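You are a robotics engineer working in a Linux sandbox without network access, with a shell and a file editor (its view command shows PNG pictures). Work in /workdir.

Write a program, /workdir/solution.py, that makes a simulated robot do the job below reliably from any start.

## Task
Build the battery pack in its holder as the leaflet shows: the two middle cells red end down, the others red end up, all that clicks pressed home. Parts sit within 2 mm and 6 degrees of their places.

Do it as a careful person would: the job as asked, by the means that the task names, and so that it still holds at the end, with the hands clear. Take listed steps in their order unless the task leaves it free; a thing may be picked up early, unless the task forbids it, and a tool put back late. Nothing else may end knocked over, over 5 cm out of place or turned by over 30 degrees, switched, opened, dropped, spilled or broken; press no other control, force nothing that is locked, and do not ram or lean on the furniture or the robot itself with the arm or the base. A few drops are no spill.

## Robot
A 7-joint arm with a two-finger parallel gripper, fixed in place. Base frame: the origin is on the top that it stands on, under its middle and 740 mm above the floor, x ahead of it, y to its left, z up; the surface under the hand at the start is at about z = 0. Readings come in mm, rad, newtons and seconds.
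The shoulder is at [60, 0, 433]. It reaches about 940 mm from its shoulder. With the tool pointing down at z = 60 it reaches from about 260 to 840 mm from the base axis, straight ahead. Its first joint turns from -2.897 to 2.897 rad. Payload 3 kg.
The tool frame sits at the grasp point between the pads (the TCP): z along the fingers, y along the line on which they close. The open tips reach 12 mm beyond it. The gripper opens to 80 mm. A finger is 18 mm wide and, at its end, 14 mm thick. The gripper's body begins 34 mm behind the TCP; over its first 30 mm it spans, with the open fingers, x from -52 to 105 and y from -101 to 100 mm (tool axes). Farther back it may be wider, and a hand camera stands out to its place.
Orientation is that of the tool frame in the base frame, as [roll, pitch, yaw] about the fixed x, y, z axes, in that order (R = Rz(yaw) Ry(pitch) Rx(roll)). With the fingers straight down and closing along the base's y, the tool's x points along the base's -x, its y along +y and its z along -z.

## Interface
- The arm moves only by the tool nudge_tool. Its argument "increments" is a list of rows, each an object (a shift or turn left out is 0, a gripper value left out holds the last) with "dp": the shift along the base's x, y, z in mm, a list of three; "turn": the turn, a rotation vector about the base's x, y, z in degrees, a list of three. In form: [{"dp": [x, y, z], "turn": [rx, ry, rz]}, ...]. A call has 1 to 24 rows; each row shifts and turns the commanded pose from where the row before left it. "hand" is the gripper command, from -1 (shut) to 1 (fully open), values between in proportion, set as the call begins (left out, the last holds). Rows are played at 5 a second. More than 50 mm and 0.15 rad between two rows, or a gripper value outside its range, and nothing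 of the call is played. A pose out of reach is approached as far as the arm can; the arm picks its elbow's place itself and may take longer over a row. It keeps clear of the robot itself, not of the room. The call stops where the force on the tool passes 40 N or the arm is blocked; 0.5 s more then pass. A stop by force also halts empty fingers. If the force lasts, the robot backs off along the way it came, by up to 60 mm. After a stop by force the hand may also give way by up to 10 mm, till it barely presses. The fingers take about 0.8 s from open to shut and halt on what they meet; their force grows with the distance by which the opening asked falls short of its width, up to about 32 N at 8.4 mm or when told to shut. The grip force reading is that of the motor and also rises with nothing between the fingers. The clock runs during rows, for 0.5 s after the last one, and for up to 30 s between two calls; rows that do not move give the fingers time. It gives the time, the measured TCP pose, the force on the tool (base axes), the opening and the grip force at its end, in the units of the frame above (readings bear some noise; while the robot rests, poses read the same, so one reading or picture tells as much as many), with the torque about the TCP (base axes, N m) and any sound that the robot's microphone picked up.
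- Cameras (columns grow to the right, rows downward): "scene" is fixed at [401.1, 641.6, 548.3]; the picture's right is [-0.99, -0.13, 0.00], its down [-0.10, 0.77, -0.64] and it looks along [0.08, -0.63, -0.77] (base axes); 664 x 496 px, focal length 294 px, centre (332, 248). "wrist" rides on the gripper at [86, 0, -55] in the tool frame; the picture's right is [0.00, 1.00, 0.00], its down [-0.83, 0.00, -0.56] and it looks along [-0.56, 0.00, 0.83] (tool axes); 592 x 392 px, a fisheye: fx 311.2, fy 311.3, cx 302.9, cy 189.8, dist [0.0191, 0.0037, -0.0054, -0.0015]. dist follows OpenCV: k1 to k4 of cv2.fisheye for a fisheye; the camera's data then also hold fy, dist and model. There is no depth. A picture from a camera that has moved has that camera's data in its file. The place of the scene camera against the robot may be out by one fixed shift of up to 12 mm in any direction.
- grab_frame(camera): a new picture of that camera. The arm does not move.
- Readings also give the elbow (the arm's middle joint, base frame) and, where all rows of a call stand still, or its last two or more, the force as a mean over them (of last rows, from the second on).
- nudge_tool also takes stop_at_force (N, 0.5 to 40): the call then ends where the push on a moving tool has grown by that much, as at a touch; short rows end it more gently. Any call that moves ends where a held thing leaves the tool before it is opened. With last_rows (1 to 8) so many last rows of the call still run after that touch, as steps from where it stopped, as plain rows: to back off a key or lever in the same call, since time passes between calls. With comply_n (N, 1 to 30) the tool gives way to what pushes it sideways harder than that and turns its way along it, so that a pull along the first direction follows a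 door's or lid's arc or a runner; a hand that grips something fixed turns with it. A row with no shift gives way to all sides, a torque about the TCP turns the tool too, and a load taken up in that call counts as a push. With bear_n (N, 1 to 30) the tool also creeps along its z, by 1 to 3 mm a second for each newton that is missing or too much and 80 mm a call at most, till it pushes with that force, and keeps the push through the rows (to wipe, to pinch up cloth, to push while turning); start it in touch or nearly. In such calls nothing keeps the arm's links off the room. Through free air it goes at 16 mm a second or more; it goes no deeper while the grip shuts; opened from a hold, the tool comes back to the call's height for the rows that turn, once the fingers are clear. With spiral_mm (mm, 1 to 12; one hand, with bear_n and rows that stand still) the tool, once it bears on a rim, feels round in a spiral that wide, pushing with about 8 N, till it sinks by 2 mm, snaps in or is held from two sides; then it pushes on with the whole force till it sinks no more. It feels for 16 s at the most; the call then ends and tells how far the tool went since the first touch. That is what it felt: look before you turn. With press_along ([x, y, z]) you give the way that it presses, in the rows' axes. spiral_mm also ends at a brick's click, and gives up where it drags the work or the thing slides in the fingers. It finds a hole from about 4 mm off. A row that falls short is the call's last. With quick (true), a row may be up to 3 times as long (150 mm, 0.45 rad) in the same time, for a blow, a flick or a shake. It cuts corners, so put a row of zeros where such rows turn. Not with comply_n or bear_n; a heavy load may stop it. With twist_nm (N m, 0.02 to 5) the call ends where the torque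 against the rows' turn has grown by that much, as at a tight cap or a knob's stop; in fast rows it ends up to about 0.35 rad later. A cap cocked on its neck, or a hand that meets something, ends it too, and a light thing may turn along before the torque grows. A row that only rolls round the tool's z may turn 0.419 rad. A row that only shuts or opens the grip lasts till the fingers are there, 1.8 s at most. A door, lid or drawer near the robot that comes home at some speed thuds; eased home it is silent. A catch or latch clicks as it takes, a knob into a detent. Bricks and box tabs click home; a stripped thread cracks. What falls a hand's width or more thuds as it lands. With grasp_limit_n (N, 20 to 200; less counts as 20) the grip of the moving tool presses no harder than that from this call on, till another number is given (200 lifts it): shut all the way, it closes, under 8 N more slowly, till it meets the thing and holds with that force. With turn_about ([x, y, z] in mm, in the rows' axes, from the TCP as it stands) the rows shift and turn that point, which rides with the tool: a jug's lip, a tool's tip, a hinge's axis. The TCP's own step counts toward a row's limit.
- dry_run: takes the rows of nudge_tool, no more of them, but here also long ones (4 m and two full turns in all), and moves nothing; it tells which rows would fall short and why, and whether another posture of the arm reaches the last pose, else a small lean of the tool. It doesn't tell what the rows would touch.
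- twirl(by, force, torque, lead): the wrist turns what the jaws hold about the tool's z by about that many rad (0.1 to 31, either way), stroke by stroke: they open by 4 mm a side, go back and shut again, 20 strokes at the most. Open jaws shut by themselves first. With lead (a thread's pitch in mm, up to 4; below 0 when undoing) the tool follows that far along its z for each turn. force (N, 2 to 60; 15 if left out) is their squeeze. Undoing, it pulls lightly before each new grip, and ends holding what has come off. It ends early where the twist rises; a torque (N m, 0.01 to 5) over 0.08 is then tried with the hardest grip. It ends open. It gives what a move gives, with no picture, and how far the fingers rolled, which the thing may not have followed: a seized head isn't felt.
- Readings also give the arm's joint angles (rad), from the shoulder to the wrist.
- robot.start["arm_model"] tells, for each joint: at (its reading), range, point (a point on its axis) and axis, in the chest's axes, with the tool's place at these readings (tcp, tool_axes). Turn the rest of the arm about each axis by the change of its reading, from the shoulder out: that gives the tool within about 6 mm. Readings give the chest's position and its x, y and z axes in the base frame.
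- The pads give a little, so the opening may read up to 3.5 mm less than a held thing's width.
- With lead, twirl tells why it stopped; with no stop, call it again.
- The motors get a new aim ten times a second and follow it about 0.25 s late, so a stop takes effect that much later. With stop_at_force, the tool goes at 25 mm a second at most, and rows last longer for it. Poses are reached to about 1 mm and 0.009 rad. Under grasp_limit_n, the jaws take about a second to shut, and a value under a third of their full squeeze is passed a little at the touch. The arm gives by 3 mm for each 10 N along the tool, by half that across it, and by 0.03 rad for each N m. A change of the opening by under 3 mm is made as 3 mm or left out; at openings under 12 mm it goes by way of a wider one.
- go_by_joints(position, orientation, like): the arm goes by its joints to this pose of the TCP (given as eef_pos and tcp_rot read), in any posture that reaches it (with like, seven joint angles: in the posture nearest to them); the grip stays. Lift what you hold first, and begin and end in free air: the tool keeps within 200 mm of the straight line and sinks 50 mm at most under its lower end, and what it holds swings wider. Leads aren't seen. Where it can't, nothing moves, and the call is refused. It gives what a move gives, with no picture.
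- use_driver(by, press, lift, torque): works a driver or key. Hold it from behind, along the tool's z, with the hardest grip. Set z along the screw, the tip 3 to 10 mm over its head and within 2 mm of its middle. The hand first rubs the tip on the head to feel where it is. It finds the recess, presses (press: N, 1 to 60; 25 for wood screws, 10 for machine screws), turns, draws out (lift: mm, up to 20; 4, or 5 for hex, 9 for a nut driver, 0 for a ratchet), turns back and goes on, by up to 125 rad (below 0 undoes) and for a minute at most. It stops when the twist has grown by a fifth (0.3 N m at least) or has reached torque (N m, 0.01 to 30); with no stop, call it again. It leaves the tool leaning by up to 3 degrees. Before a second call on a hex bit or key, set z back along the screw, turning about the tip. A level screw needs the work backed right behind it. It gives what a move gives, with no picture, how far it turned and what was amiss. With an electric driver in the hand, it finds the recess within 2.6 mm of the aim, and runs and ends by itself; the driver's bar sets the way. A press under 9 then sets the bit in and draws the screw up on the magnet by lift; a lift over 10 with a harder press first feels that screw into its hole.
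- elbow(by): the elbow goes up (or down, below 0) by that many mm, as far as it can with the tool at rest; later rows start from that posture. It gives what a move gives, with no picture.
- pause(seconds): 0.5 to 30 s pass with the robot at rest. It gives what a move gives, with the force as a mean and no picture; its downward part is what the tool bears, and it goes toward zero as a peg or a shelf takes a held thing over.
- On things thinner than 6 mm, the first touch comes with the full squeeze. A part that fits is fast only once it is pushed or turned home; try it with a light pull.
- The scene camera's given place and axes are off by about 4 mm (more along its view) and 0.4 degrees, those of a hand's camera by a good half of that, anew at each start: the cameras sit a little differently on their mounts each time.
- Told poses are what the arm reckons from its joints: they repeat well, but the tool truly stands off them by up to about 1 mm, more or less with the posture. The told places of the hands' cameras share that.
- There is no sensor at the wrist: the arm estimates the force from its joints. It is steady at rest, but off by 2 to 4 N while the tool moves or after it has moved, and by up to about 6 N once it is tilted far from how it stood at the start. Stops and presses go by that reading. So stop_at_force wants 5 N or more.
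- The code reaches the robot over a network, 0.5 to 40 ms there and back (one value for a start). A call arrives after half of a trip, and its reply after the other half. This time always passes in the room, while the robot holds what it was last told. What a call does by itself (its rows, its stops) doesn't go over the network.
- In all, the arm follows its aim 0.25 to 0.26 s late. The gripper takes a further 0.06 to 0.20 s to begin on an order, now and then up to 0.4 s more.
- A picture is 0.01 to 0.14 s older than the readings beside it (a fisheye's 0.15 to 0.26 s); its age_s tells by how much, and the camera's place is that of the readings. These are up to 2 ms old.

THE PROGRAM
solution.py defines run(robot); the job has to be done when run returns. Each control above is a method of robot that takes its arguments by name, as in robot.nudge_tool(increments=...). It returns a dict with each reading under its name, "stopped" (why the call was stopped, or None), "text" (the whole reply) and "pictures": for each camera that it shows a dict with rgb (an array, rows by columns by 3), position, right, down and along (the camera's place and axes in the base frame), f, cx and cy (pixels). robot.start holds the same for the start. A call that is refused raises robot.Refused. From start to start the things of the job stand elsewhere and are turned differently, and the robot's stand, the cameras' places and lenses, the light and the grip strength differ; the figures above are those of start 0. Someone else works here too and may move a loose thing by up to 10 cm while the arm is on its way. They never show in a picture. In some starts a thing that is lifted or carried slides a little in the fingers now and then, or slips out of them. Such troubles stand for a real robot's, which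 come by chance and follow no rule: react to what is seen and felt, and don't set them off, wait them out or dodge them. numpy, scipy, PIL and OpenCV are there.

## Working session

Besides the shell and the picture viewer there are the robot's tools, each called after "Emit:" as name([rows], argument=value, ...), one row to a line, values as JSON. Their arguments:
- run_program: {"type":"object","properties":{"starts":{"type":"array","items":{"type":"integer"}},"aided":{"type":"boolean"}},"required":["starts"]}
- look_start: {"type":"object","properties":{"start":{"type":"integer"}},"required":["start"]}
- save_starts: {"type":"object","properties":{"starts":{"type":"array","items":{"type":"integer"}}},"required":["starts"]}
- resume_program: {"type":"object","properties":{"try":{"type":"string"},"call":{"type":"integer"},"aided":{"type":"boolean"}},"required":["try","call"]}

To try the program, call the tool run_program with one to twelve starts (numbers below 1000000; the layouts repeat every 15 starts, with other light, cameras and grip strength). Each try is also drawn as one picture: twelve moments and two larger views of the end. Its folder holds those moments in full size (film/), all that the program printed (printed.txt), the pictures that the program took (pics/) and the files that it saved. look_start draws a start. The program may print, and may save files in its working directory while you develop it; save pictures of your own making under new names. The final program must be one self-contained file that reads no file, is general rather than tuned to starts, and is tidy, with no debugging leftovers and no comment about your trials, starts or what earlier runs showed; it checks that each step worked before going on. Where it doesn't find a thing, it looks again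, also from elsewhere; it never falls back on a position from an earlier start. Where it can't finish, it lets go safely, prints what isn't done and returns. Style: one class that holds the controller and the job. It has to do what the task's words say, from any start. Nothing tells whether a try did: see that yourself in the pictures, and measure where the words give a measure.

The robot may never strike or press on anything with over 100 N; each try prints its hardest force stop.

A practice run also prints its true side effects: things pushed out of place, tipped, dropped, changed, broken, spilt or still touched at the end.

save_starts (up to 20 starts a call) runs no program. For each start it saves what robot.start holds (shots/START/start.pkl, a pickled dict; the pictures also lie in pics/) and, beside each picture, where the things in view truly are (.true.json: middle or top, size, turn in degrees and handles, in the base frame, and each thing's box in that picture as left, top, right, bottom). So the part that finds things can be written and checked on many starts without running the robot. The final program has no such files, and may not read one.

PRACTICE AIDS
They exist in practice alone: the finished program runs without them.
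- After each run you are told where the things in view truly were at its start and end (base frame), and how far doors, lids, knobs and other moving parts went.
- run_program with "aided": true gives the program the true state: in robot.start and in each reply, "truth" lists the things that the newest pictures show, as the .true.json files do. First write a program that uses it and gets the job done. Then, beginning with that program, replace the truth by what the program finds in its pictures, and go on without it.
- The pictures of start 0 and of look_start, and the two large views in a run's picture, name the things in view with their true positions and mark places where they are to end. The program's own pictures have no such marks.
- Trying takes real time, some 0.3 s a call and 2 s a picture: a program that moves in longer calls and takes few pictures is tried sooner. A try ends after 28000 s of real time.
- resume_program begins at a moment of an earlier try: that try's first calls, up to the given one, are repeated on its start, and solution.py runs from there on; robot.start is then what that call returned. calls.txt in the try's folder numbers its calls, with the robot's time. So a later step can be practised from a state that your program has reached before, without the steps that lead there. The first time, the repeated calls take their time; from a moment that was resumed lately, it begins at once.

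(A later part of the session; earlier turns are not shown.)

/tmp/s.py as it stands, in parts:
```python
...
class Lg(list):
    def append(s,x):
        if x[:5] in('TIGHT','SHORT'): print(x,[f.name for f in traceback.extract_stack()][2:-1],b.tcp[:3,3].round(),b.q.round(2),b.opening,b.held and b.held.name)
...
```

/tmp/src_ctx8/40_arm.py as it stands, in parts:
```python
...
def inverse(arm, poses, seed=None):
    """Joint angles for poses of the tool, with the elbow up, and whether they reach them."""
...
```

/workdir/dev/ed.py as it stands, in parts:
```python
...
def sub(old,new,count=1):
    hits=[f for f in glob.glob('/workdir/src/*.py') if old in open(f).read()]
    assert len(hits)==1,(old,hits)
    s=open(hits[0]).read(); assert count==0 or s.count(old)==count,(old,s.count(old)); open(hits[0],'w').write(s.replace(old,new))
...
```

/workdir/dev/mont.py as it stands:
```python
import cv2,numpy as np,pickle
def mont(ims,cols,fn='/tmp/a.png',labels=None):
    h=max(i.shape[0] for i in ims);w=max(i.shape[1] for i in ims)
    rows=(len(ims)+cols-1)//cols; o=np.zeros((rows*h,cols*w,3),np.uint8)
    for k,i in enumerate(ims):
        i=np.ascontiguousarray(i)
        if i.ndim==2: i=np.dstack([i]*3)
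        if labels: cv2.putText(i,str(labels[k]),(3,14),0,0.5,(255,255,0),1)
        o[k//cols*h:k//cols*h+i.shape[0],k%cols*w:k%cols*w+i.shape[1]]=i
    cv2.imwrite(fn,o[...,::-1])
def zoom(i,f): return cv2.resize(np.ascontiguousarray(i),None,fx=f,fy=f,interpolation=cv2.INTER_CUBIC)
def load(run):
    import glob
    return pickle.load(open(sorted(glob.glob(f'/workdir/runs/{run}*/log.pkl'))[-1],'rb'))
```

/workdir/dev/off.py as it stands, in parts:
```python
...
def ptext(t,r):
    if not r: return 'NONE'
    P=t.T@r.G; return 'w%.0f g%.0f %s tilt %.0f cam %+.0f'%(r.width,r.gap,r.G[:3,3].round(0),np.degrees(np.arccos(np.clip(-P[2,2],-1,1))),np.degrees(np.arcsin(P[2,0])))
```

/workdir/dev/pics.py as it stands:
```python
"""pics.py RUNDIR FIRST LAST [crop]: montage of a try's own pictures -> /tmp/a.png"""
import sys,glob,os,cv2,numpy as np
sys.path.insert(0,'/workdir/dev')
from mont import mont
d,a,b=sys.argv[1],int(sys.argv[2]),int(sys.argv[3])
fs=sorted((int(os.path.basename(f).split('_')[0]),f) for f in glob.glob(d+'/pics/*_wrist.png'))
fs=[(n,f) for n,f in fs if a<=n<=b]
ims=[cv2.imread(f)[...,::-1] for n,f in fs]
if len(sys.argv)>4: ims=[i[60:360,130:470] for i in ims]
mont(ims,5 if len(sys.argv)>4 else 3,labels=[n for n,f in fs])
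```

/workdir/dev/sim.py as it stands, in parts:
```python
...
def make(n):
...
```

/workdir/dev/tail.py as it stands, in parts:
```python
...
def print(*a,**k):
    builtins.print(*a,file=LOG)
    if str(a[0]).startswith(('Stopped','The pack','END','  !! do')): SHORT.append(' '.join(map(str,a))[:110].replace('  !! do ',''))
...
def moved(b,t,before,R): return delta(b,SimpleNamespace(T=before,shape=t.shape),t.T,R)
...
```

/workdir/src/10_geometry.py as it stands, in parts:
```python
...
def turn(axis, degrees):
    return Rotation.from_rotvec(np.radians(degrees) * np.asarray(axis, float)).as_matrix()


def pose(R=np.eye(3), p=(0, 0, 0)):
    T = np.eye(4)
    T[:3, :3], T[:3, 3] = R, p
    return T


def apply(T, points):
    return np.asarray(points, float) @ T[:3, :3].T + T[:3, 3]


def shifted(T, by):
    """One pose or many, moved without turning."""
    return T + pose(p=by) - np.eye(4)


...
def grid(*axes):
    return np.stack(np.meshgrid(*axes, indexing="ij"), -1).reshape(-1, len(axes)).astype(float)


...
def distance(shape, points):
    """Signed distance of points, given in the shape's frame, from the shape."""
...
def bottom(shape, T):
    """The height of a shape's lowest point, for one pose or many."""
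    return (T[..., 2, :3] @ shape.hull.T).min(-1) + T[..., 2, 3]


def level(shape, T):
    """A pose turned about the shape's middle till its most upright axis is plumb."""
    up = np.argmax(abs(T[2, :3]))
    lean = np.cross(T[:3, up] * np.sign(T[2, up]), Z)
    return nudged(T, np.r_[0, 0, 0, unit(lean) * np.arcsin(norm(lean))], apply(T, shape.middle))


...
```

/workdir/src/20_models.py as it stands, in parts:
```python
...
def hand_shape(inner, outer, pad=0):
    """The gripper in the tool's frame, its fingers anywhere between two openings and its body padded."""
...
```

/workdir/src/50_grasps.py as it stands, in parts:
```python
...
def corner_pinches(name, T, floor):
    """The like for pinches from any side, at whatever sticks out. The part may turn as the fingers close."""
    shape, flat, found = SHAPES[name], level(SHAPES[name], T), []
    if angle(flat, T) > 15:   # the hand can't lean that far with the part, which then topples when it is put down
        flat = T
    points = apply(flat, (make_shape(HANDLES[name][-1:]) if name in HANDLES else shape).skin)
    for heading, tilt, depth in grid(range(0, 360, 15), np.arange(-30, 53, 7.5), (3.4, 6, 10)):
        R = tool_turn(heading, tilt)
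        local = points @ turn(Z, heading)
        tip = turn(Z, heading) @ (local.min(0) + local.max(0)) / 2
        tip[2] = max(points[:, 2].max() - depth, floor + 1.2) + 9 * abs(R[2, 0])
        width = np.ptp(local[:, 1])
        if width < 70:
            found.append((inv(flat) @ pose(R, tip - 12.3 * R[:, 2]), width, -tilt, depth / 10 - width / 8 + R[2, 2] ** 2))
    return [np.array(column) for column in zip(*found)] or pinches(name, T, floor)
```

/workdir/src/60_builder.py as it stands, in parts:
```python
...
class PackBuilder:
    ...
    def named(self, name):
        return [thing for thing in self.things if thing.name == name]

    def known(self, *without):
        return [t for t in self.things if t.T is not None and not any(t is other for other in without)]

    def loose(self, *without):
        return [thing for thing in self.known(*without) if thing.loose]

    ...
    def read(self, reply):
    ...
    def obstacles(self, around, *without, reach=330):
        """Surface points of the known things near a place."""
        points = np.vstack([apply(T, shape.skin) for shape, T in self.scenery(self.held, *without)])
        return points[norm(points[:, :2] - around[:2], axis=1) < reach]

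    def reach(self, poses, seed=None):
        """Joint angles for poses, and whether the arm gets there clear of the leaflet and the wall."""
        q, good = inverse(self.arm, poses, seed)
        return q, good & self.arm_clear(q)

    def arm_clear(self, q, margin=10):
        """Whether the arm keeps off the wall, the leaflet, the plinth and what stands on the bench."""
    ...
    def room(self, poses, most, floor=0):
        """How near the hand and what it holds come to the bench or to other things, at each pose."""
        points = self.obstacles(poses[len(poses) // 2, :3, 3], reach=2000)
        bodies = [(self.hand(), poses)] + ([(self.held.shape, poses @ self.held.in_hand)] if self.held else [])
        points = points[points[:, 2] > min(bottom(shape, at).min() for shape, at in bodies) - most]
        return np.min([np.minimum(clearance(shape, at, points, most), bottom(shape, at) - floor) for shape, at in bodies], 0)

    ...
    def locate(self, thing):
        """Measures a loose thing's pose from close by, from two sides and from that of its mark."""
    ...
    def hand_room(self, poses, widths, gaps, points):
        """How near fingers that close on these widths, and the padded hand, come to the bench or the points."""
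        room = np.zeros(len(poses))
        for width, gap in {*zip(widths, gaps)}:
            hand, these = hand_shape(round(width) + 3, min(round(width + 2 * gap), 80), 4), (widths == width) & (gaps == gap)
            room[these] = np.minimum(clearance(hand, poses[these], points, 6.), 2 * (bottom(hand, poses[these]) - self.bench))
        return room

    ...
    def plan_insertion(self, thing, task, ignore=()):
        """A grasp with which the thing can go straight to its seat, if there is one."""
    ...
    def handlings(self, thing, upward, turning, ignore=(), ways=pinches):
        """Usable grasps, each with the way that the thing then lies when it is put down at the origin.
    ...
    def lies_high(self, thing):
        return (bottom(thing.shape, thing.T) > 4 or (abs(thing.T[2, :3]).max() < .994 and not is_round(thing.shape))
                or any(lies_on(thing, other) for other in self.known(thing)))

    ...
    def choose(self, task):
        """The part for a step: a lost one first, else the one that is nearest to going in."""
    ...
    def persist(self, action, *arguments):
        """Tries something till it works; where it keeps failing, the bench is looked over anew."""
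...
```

```bash
cd /workdir && nproc && free -g | head -2 && cat > /tmp/far.py <<'E'
import sys; sys.argv=['x']
exec(open('/workdir/dev/sim.py').read())
rng=np.random.default_rng(0); from collections import Counter
tot=0; C=Counter(); R=[]
for n in range(15):
    b=make(n)
    L=inv(b.leaflet.T)
    print(n,'leaflet',(inv(b.holder.T)@b.leaflet.T)[:3,3].round(),[(t.name,int(norm(apply(t.T,t.shape.middle)[:2]-[60,0]))) for t in b.loose() if norm(apply(t.T,t.shape.middle)[:2]-[60,0])>770])
    for t in b.loose():
        c=apply(t.T,t.shape.middle)
        a=rng.uniform(0,6.283,400); d=rng.uniform(50,100,400); P=c+np.c_[d*np.cos(a),d*np.sin(a),0*a]
        r=norm(P[:,:2]-[60,0],axis=1); R+=list(r); tot+=400
        for lim in 835,850,870,890,910: C[t.name,lim]+=(r>lim).sum()
        C[t.name,'leaf']+=(distance(b.leaflet.shape,apply(L,P+Z*30))<60).sum()
R=np.array(R); print([(l,(R>l).mean().round(4)) for l in (820,835,850,870,890,910)])
for name in dict.fromkeys(k[0] for k in C): print(name,[round(100*C[name,l]/tot,2) for l in (835,850,870,890,910,'leaf')])
E
timeout 500 python /tmp/far.py
```

```text
2
               total        used        free      shared  buff/cache   available
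Mem:               3           0           3           0           0           3
0 leaflet [ 62. 251.  -9.] [('insulating plate', 803), ('cell', 820)]
1 leaflet [  7. 248.   4.] [('upper spacer', 825)]
2 leaflet [ 32. 242.   5.] [('cell', 850), ('board', 833)]
3 leaflet [133. 226.  -4.] [('insulating plate', 805), ('cell', 831)]
4 leaflet [ -6. 210. -11.] [('insulating plate', 803), ('cell', 783)]
5 leaflet [ 40. 239.   3.] [('insulating plate', 833), ('cell', 842), ('indicator', 814)]
6 leaflet [-63. 248.   0.] [('sleeve', 817), ('upper spacer', 832)]
7 leaflet [-34. 245.  -7.] [('cell', 852)]
8 leaflet [-128.  221.   -5.] [('sleeve', 845), ('lower spacer', 787)]
9 leaflet [ 34. 192.  -1.] [('cell', 777)]
10 leaflet [ 67. 238.   3.] [('lid', 806)]
11 leaflet [ 73. 244.  -1.] [('insulating plate', 815), ('cell', 823), ('cell', 796)]
12 leaflet [-12. 246.  -5.] [('insulating plate', 815), ('cell', 828), ('cell', 803)]
13 leaflet [ 51. 226.   6.] [('foot', 836), ('lower spacer', 794)]
14 leaflet [ -3. 233. -12.] [('insulating plate', 821), ('cell', 818)]
[(820, np.float64(0.0624)), (835, np.float64(0.05)), (850, np.float64(0.0394)), (870, np.float64(0.0257)), (890, np.float64(0.0135)), (910, np.float64(0.0049))]
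insulating plate [np.float64(1.14), np.float64(0.89), np.float64(0.54), np.float64(0.22), np.float64(0.04), np.float64(0.0)]
lid [np.float64(0.14), np.float64(0.1), np.float64(0.05), np.float64(0.01), np.float64(0.0), np.float64(0.23)]
cell [np.float64(2.16), np.float64(1.69), np.float64(1.1), np.float64(0.64), np.float64(0.28), np.float64(3.3)]
sleeve [np.float64(0.42), np.float64(0.35), np.float64(0.25), np.float64(0.15), np.float64(0.06), np.float64(0.26)]
upper spacer [np.float64(0.36), np.float64(0.31), np.float64(0.24), np.float64(0.12), np.float64(0.04), np.float64(0.0)]
foot [np.float64(0.22), np.float64(0.18), np.float64(0.14), np.float64(0.1), np.float64(0.04), np.float64(0.0)]
lower spacer [np.float64(0.23), np.float64(0.15), np.float64(0.05), np.float64(0.0), np.float64(0.0), np.float64(0.11)]
wide bus plate [np.float64(0.0), np.float64(0.0), np.float64(0.0), np.float64(0.0), np.float64(0.0), np.float64(0.26)]
narrow bus plate [np.float64(0.0), np.float64(0.0), np.float64(0.0), np.float64(0.0), np.float64(0.0), np.float64(0.35)]
indicator [np.float64(0.15), np.float64(0.13), np.float64(0.08), np.float64(0.03), np.float64(0.0), np.float64(0.7)]
fuse [np.float64(0.0), np.float64(0.0), np.float64(0.0), np.float64(0.0), np.float64(0.0), np.float64(0.16)]
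board [np.float64(0.17), np.float64(0.15), np.float64(0.12), np.float64(0.08), np.float64(0.03), np.float64(0.21)]
cap [np.float64(0.0), np.float64(0.0), np.float64(0.0), np.float64(0.0), np.float64(0.0), np.float64(0.47)]
```

```bash
cd /workdir && cat src/10_geometry.py | head -150; grep -n "def find_leaflet" -A28 src/30_vision.py
```

```text
# ---------------------------------------------------------------- geometry

def turn(axis, degrees):
    return Rotation.from_rotvec(np.radians(degrees) * np.asarray(axis, float)).as_matrix()


def pose(R=np.eye(3), p=(0, 0, 0)):
    T = np.eye(4)
    T[:3, :3], T[:3, 3] = R, p
    return T


def apply(T, points):
    return np.asarray(points, float) @ T[:3, :3].T + T[:3, 3]


def shifted(T, by):
    """One pose or many, moved without turning."""
    return T + pose(p=by) - np.eye(4)


def nudged(T, step, about):
    """T shifted by step[:3] and turned by the rotation vector step[3:] about a point."""
    R = Rotation.from_rotvec(step[3:]).as_matrix()
    return pose(R @ T[:3, :3], R @ (T[:3, 3] - about) + about + step[:3])


def rotvec(R):
    return Rotation.from_matrix(R).as_rotvec()


def angle(A, B):
    """Degrees between the orientations of two poses."""
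    return np.degrees(np.arccos(np.clip((np.sum(A[:3, :3] * B[:3, :3]) - 1) / 2, -1, 1)))


def unit(v):
    return v / (norm(v, axis=-1, keepdims=True) + 1e-12)


def grid(*axes):
    return np.stack(np.meshgrid(*axes, indexing="ij"), -1).reshape(-1, len(axes)).astype(float)


def outline(x, y, w, h, r, step):
    """Points round a rounded rectangle, and the outward normals there."""
    points, normals = [], []
    for k, (sx, sy) in enumerate([(1, 1), (-1, 1), (-1, -1), (1, -1)]):
        corner = np.array([x + sx * (w / 2 - r), y + sy * (h / 2 - r)])
        count = int(round(r * np.pi / 2 / step))
        for a in (k + (np.arange(count) + .5) / max(count, 1)) * np.pi / 2:
            normals.append([np.cos(a), np.sin(a)])
            points.append(corner + r * np.array(normals[-1]))
        a, length = (k + 1) * np.pi / 2, (h if k % 2 else w) - 2 * r
        n, count = np.array([np.cos(a), np.sin(a)]), int(round(length / step))
        for s in (np.arange(count) + .5) / max(count, 1) * length:
            normals.append(n)
            points.append(corner + r * n + s * np.array([-n[1], n[0]]))
    return np.reshape(points, (-1, 2)), np.reshape(normals, (-1, 2))


def make_shape(slabs):
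    """A body made of slabs (colour, x, y, width, depth, corner radius, bottom, top).

    A slab of colour None is a hole in the last solid slab before it."""
    size = np.array([s[1:] for s in slabs], float)
    solid = np.array([s[0] is not None for s in slabs])
    owner = np.maximum.accumulate(np.where(solid, np.arange(len(slabs)), 0))
    x, y, w, h, r, z0, z1 = size.T
    reach = (size[:, :2] @ FACETS[:-2, :2].T + r[:, None]
             + np.c_[w / 2 - r, h / 2 - r] @ abs(FACETS[:-2, :2]).T)
    low, high = np.c_[x - w / 2, y - h / 2, z0][solid].min(0), np.c_[x + w / 2, y + h / 2, z1][solid].max(0)
    step = np.clip(norm(high - low) / 60, .8, 4)
    rims = []
    for i, s in enumerate(size):
        points, normals = outline(*s[:5], step)
        for z in s[5:] if s[6] - s[5] > .3 else s[6:]:
            ones = np.ones((len(points), 1))
            rims.append(np.hstack([points, z * ones, -normals[:, 1:], normals[:, :1], 0 * ones, i * ones]))
    shape = SimpleNamespace(
        size=size, solid=solid, owner=owner, planes=np.c_[reach, z1, -z0].astype("f"), step=step,
        colour=np.array([COLOURS.index(slabs[i][0]) for i in owner]), rims=np.vstack(rims),
        low=low, high=high, middle=(low + high) / 2, radius=norm(high - low) / 2, templates={})
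    skin = []
    for s in size[solid]:
        gap = max(2.5, 2 * step)
        points = outline(*s[:5], min(gap, s[4] + 1))[0] if s[4] > 2 else outline(*s[:4], 0, gap)[0]
        corners = s[:2] + grid([-1, 1], [-1, 1]) * (s[2:4] / 2 - .3 * s[4])
        face = s[:2] + grid(*[np.linspace(-1, 1, int(d / gap / 2) + 2) * (d / 2 - .3 * s[4]) for d in s[2:4]])
        for z in np.linspace(s[5], s[6], int((s[6] - s[5]) / gap / 2) + 2):
            ring = np.vstack([points, corners] + [face] * (z in s[5:]))
            skin.append(np.c_[ring, np.full(len(ring), z)])
    skin = np.vstack(skin)
    for x, y, w, h, r, z0, z1 in size[~solid & (z1 - z0 < 6)]:   # shallow recesses are open to the fingers
        skin[(abs(skin - [x, y, z1]) < [w / 2 - .3 * r, h / 2 - .3 * r, .1]).all(1), 2] = z0
    shape.skin = skin[abs(distance(shape, skin)) < .35]
    shape.hull = shape.skin[ConvexHull(shape.skin).vertices]
    return shape


def distance(shape, points):
    """Signed distance of points, given in the shape's frame, from the shape."""
    x, y, w, h, r, z0, z1 = shape.size.T
    p = points[..., None]
    a, b = abs(p[..., 0, :] - x) - w / 2 + r, abs(p[..., 1, :] - y) - h / 2 + r
    side = np.hypot(np.maximum(a, 0), np.maximum(b, 0)) + np.minimum(np.maximum(a, b), 0) - r
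    level = np.maximum(z0 - p[..., 2, :], p[..., 2, :] - z1)
    d = np.hypot(np.maximum(side, 0), np.maximum(level, 0)) + np.minimum(np.maximum(side, level), 0)
    for i in np.flatnonzero(~shape.solid):
        d[..., shape.owner[i]] = np.maximum(d[..., shape.owner[i]], -d[..., i])
    return d[..., shape.solid].min(-1)


def cast(shape, T, origin, rays):
    """Where unit rays first meet a shape at pose T: distance (inf if nowhere), slab and facet."""
    origin, rays = (origin - T[:3, 3]) @ T[:3, :3], rays @ T[:3, :3]
    depth, slab, facet = np.full(len(rays), np.inf), np.zeros(len(rays), int), np.zeros(len(rays), int)
    near = np.flatnonzero(norm(np.cross(shape.middle - origin, rays), axis=1) < shape.radius)
    if not len(near):
        return depth, slab, facet
    rate = (rays[near] @ FACETS.T + 1e-9).astype("f")[:, None]
    t = (shape.planes - (FACETS @ origin).astype("f")) / rate
    entering, leaving = np.where(rate < 0, t, -1e9), np.where(rate > 0, t, 1e9)
    t_in, t_out = entering.max(2), leaving.min(2)
    hit = np.where(shape.solid, t_in, t_out)
    good = (t_in < t_out) & (hit > 0) & (hit >= t_in[:, shape.owner]) & (hit < t_out[:, shape.owner])
    for i in np.flatnonzero(~shape.solid):
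        good &= ~((shape.owner == shape.owner[i]) & (hit > t_in[:, i, None]) & (hit < t_out[:, i, None]))
    hit = np.where(good, hit, np.inf)
    rows, first = np.arange(len(near)), hit.argmin(1)
    depth[near], slab[near] = hit[rows, first], first
    facet[near] = np.where(shape.solid[first], entering[rows, first].argmax(1),
                           OPPOSITE[leaving[rows, first].argmin(1)])
    return depth, slab, facet


def bottom(shape, T):
    """The height of a shape's lowest point, for one pose or many."""
    return (T[..., 2, :3] @ shape.hull.T).min(-1) + T[..., 2, 3]


def level(shape, T):
    """A pose turned about the shape's middle till its most upright axis is plumb."""
    up = np.argmax(abs(T[2, :3]))
    lean = np.cross(T[:3, up] * np.sign(T[2, up]), Z)
    return nudged(T, np.r_[0, 0, 0, unit(lean) * np.arcsin(norm(lean))], apply(T, shape.middle))


301:def find_leaflet(holder, views):
302-    """The pose behind the holder in which the leaflet's lower edges best part it from the green of the bench."""
303-    poses = np.array([holder @ pose(turn(Z, yaw) @ turn(X, -29), (x, y, 2 - holder[2, 3]))
304-                      for x, y, yaw in grid(range(-240, 241, 8), range(150, 331, 6), range(-20, 21, 2))])
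305-    score = 0
306-    for side in SIDES:
307-        points = np.vstack([grid([-210 - 8 * side, 210 + 8 * side], [0], range(10, 130, 12)),
308-                            grid(range(-190, 191, 20), [0], [-8 * side])])
309-        points = (points @ poses[:, :3, :3].transpose(0, 2, 1) + poses[:, None, :3, 3]).astype("f")
310-        score += side * sum(lookup(LIKENESS[view.tint, 0] * view.clear, project(view, points)).mean(1) for view in views)
311-    return poses[score.argmax()]
312-
313-
314-def calibrate(shape, T, views):
315-    """The camera's true place on the hand, and the pose of a thing that stands on the bench, from many views of it."""
316-    T, mount = shifted(level(shape, T), -Z * T[2, 3]), np.eye(4)
317-    alone = [fit(shape, T, [view], [], T, [6, 6, 2, .2, .2, 1.5], (20, 8, 3)) for view in views]
318-    slack = np.array([(T - P)[:3, 3] for P in alone])
319-    for span in (4, 4, 3, 3):
320-        terms = []
321-        for j, view in enumerate(views):
322-            view.T = shifted(view.told @ mount, slack[j])
323-            e = find_edges(shape, T, view, [], span)
324-            if e:
325-                J = np.zeros((len(e.gain), 12 + slack.size))
326-                J[:, :6] = -np.hstack([e.gain @ view.T[:3, :3], np.cross(e.where - view.T[:3, 3], e.gain) @ view.T[:3, :3]])
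327-                J[:, 6:12] = np.hstack([e.gain, np.cross(e.where - T[:3, 3], e.gain)])
328-                J[:, 12 + 3 * j:15 + 3 * j] = -e.gain
329-                terms.append((e, J))
```

```bash
cd /workdir && cat > dev/near.py <<'E'
"""helpers: stage(n,k) = layout n with the steps before k done"""
import sys; _a=sys.argv; sys.argv=['x']+[a for a in _a[1:] if a in('v','look')]
exec(open('/workdir/dev/sim.py').read()); sys.argv=_a
def stage(n,k):
    b=make(n)
    for task in STEPS[:k]:
        t=b.choose(task); t.T,t.loose=b.holder.T@task.seat,False
    return b
def lay(t,x,y,yaw,R=None):
    Q=turn(Z,yaw)@(RESTS[t.name][0] if R is None else R); T=pose(Q,np.array([x,y,0])-Q@t.shape.middle); t.T=shifted(T,-Z*bottom(t.shape,T))
E
cat > /tmp/a.py <<'E'
exec(open('/workdir/dev/near.py').read())
k=[s.name for s in STEPS].index('fuse'); b=stage(10,k); t=b.named('fuse')[0]
print(b.leaflet.T, apply(b.leaflet.T,[0,0,148]))
for yaw in range(0,360,45):
    lay(t,507,46,yaw); t0=time.time()
    print(yaw,apply(inv(b.leaflet.T),t.T[:3,3]).round(),ptext(t,b.plan_insertion(t,STEPS[k])),[ (len(b.handlings(t,0,False,(),w))) for w in (pinches,corner_pinches)],time.time()-t0)
E
timeout 500 python /tmp/a.py; timeout 60 python dev/pics.py runs/042_start160 820 860
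```

```text
[[   0.79    0.53    0.3   643.57]
 [  -0.61    0.69    0.38 -157.43]
 [  -0.     -0.48    0.87    3.25]
 [   0.      0.      0.      1.  ]] [ 687.25 -100.49  132.68]
0 [-225.   74.   40.] NONE [0, 1] 0.5448787212371826
45 [-231.   77.   42.] NONE [0, 0] 0.3610951900482178
90 [-238.   75.   41.] NONE [0, 0] 0.4111769199371338
135 [-241.   70.   38.] NONE [0, 0] 0.36098790168762207
180 [-239.   64.   35.] NONE [0, 0] 0.3869602680206299
225 [-233.   61.   33.] NONE [0, 0] 0.40788960456848145
270 [-227.   63.   34.] NONE [0, 0] 0.3776209354400635
315 [-223.   68.   37.] w19 g6 [14. -0. 17.] tilt 30 cam -30 [1, 0] 0.43473100662231445
```

View /tmp/a.png

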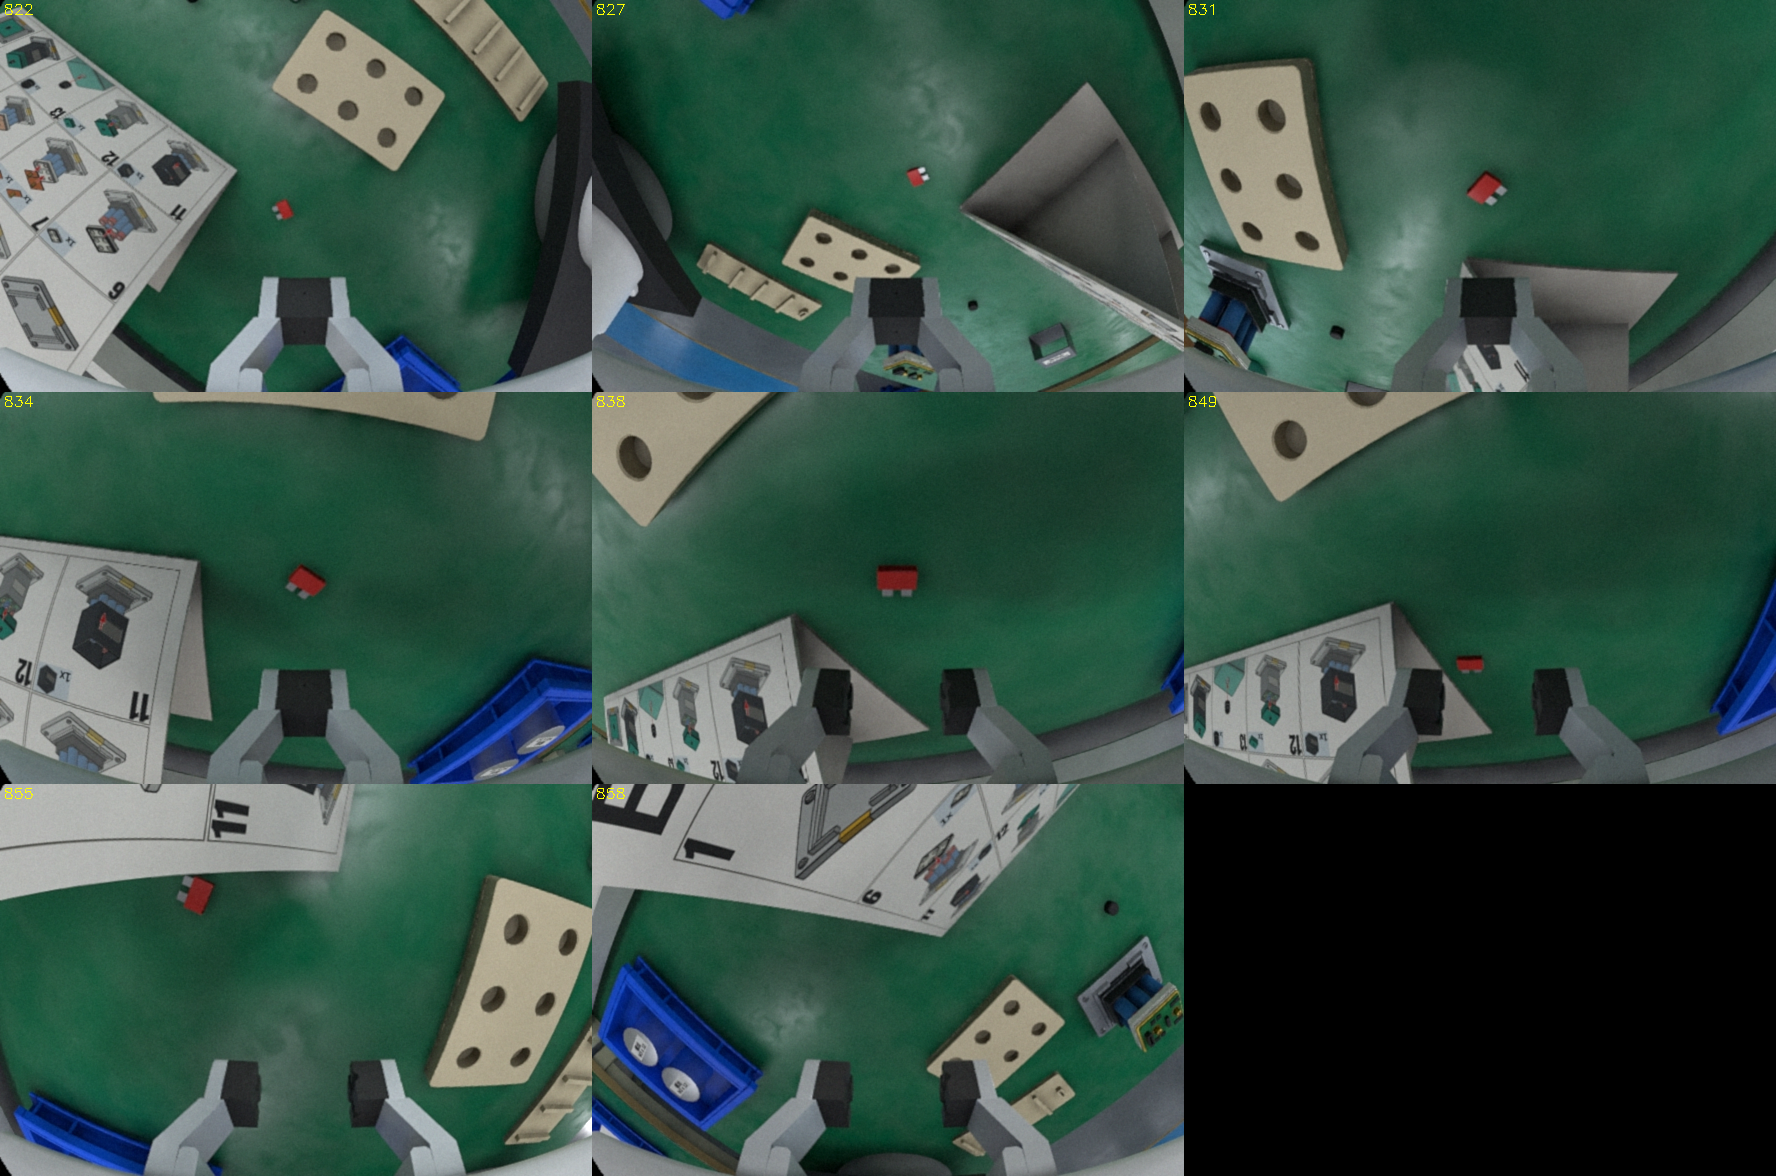

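```bash
cd /workdir && cat dev/ed.py && cat > dev/moved.py <<'E'
"""moved.py FIRST LAST REPS: planning-only test of parts moved by 50-100 mm to risky places"""
exec(open('/workdir/dev/near.py').read())
def case(n,k,rep):
    rng=np.random.default_rng([n,k,rep]); b=stage(n,k); task=STEPS[k]; t=b.choose(task)
    c=apply(t.T,t.shape.middle)
    a,d=rng.uniform(0,6.283),rng.uniform(50,100); R=turn(Z,rng.uniform(-15,15))@level(t.shape,t.T)[:3,:3]
    if t.name in LEANING: R=turn(Z,rng.uniform(0,360))@RESTS[t.name][0]
    T=pose(R,c+[d*np.cos(a),d*np.sin(a),0]-R@t.shape.middle); T=shifted(T,-Z*bottom(t.shape,T)); pts=apply(T,t.shape.skin); c=apply(T,t.shape.middle)
    gaps={}
    for u in b.known(t):
        g=min(distance(u.shape,apply(inv(u.T),pts+Z*z)).min() for z in ((0,80) if u.name=='plinth' else (0,)))
        gaps[u.name]=min(g,gaps.get(u.name,999))
    h=apply(inv(b.holder.T),c); l=apply(inv(b.leaflet.T),c)
    if min(gaps.values())<3 or h[1]<-EDGE+15 or (abs(l[0])<215 and l[1]>0): return None
    r=norm(c[:2]-[60,0]); why=[w for w,lim in(('leaflet',60),('plinth',60),('bin',60),('rack',15),('tray',15),('holder',15)) if gaps[w]<lim]
    why=['%s%.0f'%(w,gaps[w]) for w in why]+['far%.0f'%r]*int(r>815)
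    t.T=T
    return b,t,task,why
if __name__=='__main__' and sys.argv[0].endswith('moved.py'):
  tot=risky=bad=0
  for n in range(int(sys.argv[1]),int(sys.argv[2])):
    for k in range(18):
        for rep in range(int(sys.argv[3])):
            c=case(n,k,rep)
            if not c: continue
            b,t,task,why=c; tot+=1
            if not why: continue
            risky+=1; b.persist(b.do,task)
            if b.fail: bad+=1; print((n,k,rep),t.name,why,b.log,flush=True)
  print('total',tot,'risky',risky,'bad',bad)
E
export OMP_NUM_THREADS=1 OPENBLAS_NUM_THREADS=1; (timeout 560 python dev/moved.py 0 8 3 > /tmp/m1.txt 2>&1 &  timeout 560 python dev/moved.py 8 15 3 > /tmp/m2.txt 2>&1; wait); cat /tmp/m1.txt /tmp/m2.txt | cut -c1-170
```

```text
import glob,re
def sub(old,new,count=1):
    hits=[f for f in glob.glob('/workdir/src/*.py') if old in open(f).read()]
    assert len(hits)==1,(old,hits)
    s=open(hits[0]).read(); assert count==0 or s.count(old)==count,(old,s.count(old)); open(hits[0],'w').write(s.replace(old,new))
def redef(name,new):
    """replace a whole def (function or method)"""
    for f in glob.glob('/workdir/src/*.py'):
        s=open(f).read(); m=re.search(r'^( *)def %s\(.*\n(?:(?:\1 +.*)?\n)*'%name,s,re.M)
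        if m and len(m.group(1))==len(new.lstrip('\n'))-len(new.lstrip('\n').lstrip(' ')) or (m and not new.strip()):
            tail=len(m.group(0))-len(m.group(0).rstrip('\n'))
            open(f,'w').write(s[:m.start()]+(new.strip('\n')+'\n'*tail if new.strip() else '')+s[m.end():]); return
    raise SystemExit('no def '+name)
(0, 7, 0) cell ['far910'] ['!!no way was found to take the cell']
(1, 2, 2) cell ['holder12'] ['!!no way was found to take the board']
(1, 3, 2) cell ['tray15'] ['!!no way was found to take the board']
(1, 4, 2) cell ['leaflet23'] ['!!no way was found to take the board']
(1, 5, 0) cell ['plinth35'] ['!!no way was found to take the board']
(1, 8, 2) upper spacer ['far840'] ['!!no way was found to take the board']
(2, 7, 0) cell ['far909'] ['!!no way was found to take the cell']
(2, 7, 2) cell ['far909'] ['!!no way was found to take the cell']
(2, 12, 0) board ['far866'] ['!!no way was found to take the board']
(2, 12, 1) board ['far894'] ['!!no way was found to take the board']
(3, 11, 1) insulating plate ['far848'] ['!!no way was found to take the insulating plate']
(5, 7, 1) cell ['far891'] ['!!no way was found to take the cell']
(5, 14, 0) indicator ['far885'] ['!!no way was found to take the indicator']
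(5, 14, 2) indicator ['far889'] ['!!no way was found to take the indicator']
(6, 6, 0) cell ['leaflet12'] ['!!no free way was found for the arm', 'SHORT[199. 313. 175.]']
(9, 2, 0) cell ['holder4'] ['!!no way was found to take the fuse']
(9, 5, 1) cell ['leaflet48', 'rack4'] ['!!no way was found to take the fuse']
(9, 5, 2) cell ['rack10'] ['!!no way was found to take the fuse']
(9, 6, 1) cell ['far861'] ['!!no way was found to take the fuse']
(9, 7, 2) cell ['far819'] ['!!no way was found to take the fuse']
(10, 11, 1) insulating plate ['plinth7'] ['!!no way was found to take the insulating plate']
(10, 16, 0) lid ['far897'] ['!!no way was found to take the lid']
(13, 0, 0) foot ['far928'] ['!!no way was found to take the foot']
(14, 7, 2) cell ['far905'] ['!!no way was found to take the cell']
total 234 risky 78 bad 9
```

```bash
cd /workdir && cat > /tmp/slips.py <<'E'
import glob,re,numpy as np
from collections import defaultdict
D=defaultdict(list); N=0
for f in sorted(glob.glob('/workdir/runs/0[234]*/log.txt')):
    L=open(f).read().split('\n'); N+=sum('=== do 17' in l for l in L)>0
    for i,l in enumerate(L):
        m=re.match(r'  !! do the (.*) slipped',l)
        if m:
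            n=m.group(1)
            for j in range(i,len(L)):
                mm=re.match(r'  locate@\d+ '+n+r' c=\[(.*?)\] up=\[(.*?)\]',L[j])
                if mm: c=np.array(mm.group(1).split(),float); D[n].append('%+.1f@%.0f'%(float(mm.group(2).split()[2]),c[2])); break
                if L[j].startswith(('=== do','END')) and n not in L[j]: D[n].append('LOST:'+f.split('/')[-2]); break
print(N)
for n in D: print(n,len(D[n]),' '.join(D[n]))
E
python /tmp/slips.py
```

```text
71
cell 45 +0.0@9 -0.0@25 -0.0@9 +1.0@32 -1.0@32 +0.0@9 -1.0@33 +1.0@33 +0.0@9 +1.0@34 +0.0@9 +1.0@33 -1.0@32 +1.0@33 +1.0@32 +0.0@10 -0.0@9 +1.0@33 +1.0@33 +1.0@33 +1.0@33 +0.0@9 -1.0@33 +1.0@33 +0.0@9 +1.0@32 +1.0@32 +0.0@9 -1.0@32 +0.0@10 +1.0@32 +1.0@36 -0.0@9 +1.0@32 +1.0@33 -1.0@33 +0.0@9 +0.0@10 -0.0@26 -0.0@10 +0.0@9 -1.0@32 +1.0@32 +0.0@9 +1.0@33
fuse 11 LOST:020_start2 -0.0@2 -0.0@2 -0.0@2 LOST:025_start33 -0.0@3 -0.0@3 -0.0@3 -0.0@4 -0.0@2 +1.0@10
upper spacer 4 +1.0@6 +1.0@7 +1.0@7 +1.0@7
narrow bus plate 2 +1.0@8 +1.0@8
foot 14 +1.0@6 +1.0@5 -1.0@6 +1.0@6 +1.0@17 +1.0@22 +1.0@12 +1.0@6 +1.0@22 +1.0@6 +1.0@5 +1.0@5 +1.0@15 +1.0@22
lid 3 +1.0@15 +1.0@15 +1.0@15
insulating plate 7 +1.0@1 +1.0@1 +1.0@1 +1.0@2 +1.0@2 +1.0@2 +1.0@18
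sleeve 18 +0.0@28 -1.0@37 -0.0@28 -1.0@36 +0.0@28 -0.0@28 LOST:033_start83 +0.2@36 -0.0@28 -0.0@28 +0.0@28 +0.0@28 -0.0@28 +1.0@37 +0.0@29 +0.0@29 -0.0@38 +0.0@37
lower spacer 4 +1.0@10 +0.0@29 +1.0@10 +1.0@10
wide bus plate 2 +1.0@8 +1.0@8
cap 3 +1.0@6 +1.0@6 +0.9@124
board 1 +1.0@5
```

```bash
cd /workdir
python - <<'E'
exec(open('/workdir/dev/ed.py').read())
sub("np.arange(-30, 53, 7.5), (3.4, 6, 10)","np.arange(-52.5, 31, 7.5), (3.4, 6, 10)")
s=open('/workdir/dev/near.py').read()
s=s.replace("""def stage(n,k):
    b=make(n)
""","""_make=make; CACHE={}
def make(n):
    import copy
    if n not in CACHE:
        b=CACHE[n]=_make(n)
        for t in b.things:
            if t.name in LEANING and b.lies_high(t):
                pts=b.obstacles(b.holder.T[:3,3],t,reach=2000); spots=apply(b.holder.T,grid(range(-300,301,20),range(-100,100,20),[0])); spots=spots[abs(norm(spots,axis=1)-540)<150]
                p=spots[cKDTree(pts[:,:2]).query(spots[:,:2])[0].argmax()]; lay(t,p[0],p[1],40*n)
    b=copy.copy(CACHE[n]); b.things=[copy.copy(t) for t in b.things]; b.holder,b.leaflet=b.named('holder')[0],b.named('leaflet')[0]; b.log=[]; b.rng=np.random.default_rng(0)
    return b
def stage(n,k):
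    b=make(n)
""")
open('/workdir/dev/near.py','w').write(s)
E
export OMP_NUM_THREADS=1 OPENBLAS_NUM_THREADS=1; timeout 100 python /tmp/a.py | tail -8; sed -i 's/if not why: continue/if not why or (why[-1].startswith("far") and "far" not in sys.argv): continue/' dev/moved.py; (timeout 480 python dev/moved.py 0 8 5 > /tmp/m1.txt 2>&1 &  timeout 480 python dev/moved.py 8 15 5 > /tmp/m2.txt 2>&1; wait); cat /tmp/m1.txt /tmp/m2.txt | cut -c1-170
```

```text
0 [-225.   74.   40.] NONE [0, 1] 0.5956661701202393
45 [-231.   77.   42.] NONE [0, 0] 0.41095685958862305
90 [-238.   75.   41.] NONE [0, 0] 0.4239187240600586
135 [-241.   70.   38.] NONE [0, 0] 0.4118216037750244
180 [-239.   64.   35.] NONE [0, 0] 0.4098935127258301
225 [-233.   61.   33.] NONE [0, 0] 0.40021705627441406
270 [-227.   63.   34.] NONE [0, 0] 0.42806053161621094
315 [-223.   68.   37.] w19 g6 [14. -0. 17.] tilt 30 cam -30 [1, 0] 0.4929947853088379
(10, 11, 1) insulating plate ['plinth7'] ['!!no way was found to take the insulating plate']
```

```bash
cd /workdir && cat > /tmp/a.py <<'E'
exec(open('/workdir/dev/near.py').read())
k=[s.name for s in STEPS].index('fuse'); b=stage(10,k); t=b.named('fuse')[0]
lay(t,507,46,135)
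G,w,sw,m=corner_pinches('fuse',t.T,b.bench); P=t.T@G
ok=bottom(hand_shape(0,0,4),P)>b.bench+1; print(len(G),ok.sum(),np.unique(sw[ok]))
q,r=inverse(b.arm,P); print('ik',(ok&r).sum()); c=b.arm_clear(q); print('clear',(ok&r&c).sum()); r2=b.reach(P@pose(p=-Z*BACK))[1]; print('back',(ok&r&c&r2).sum())
own=apply(t.T,t.shape.skin); o=b.hand_room(P,w,np.full(len(G),4),own)>.8; print('own',(ok&r&c&r2&o).sum())
pts=b.obstacles(t.T[:3,3],t); room=b.hand_room(P,w,np.full(len(G),2.5),pts)
for i in np.flatnonzero(ok&r&(room>.7)): print(i//36*15,-sw[i],P[i,:3,3].round(),w[i].round(),c[i],r2[i],o[i],room[i].round(1))
E
timeout 100 python /tmp/a.py | awk 'NR<7 || NR%3==0' | head -50
```

```text
864 792 [-30.  -22.5 -15.   -7.5  -0.    7.5  15.   22.5  30.   37.5  45. ]
ik 645
clear 144
back 132
own 132
```

```bash
cd /workdir && sed -n 150,184p src/10_geometry.py
```

```text
def variants(shape, T, rests):
    """The poses, turned from T by quarters, in which the shape lies at the same place in one of the rests."""
    found, middle, flat = {}, apply(T, shape.middle), level(shape, T)
    for Q in QUARTERS:
        R = T[:3, :3] @ Q
        if any(flat[2, :3] @ Q @ rest[2, :3] > .7 for rest in rests):
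            P = pose(R, middle - R @ shape.middle)
            found[tuple(np.rint(Q[:, 2] if is_round(shape) else Q.ravel()))] = shifted(P, Z * (bottom(shape, T) - bottom(shape, P)))
    return list(found.values())


def is_round(shape, T=np.eye(4)):
    """Whether a shape in this pose looks the same from all sides."""
    return abs(T[2, 2]) > .99 and not shape.size[:, :2].any() and np.allclose(shape.size[:, 2], 2 * shape.size[:, 4])


def clearance(shape, poses, points, most=12.):
    """For each pose of a shape, how near it comes to the points, up to a limit."""
    result = np.full(len(poses), most)
    for k, T in enumerate(poses):
        local = (points - T[:3, 3]) @ T[:3, :3]
        local = local[(abs(local - shape.middle) < (shape.high - shape.low) / 2 + most).all(1)]
        result[k] = distance(shape, local).min(initial=most)
    return result


def overlap(shape, T, others):
    """How deep a shape would reach into the bench or other things."""
    points, depth = apply(T, shape.skin), -bottom(shape, T) - shape.radius ** 2 / 400
    for other, at in others:
        if norm(apply(at, other.middle) - apply(T, shape.middle)) < other.radius + shape.radius:
            depth = max(depth, -clearance(other, [at], points)[0], -clearance(shape, [T], apply(at, other.skin))[0],
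                        12 * (other is shape) - norm(apply(at, other.middle) - apply(T, shape.middle)) / 2)
    return depth
```

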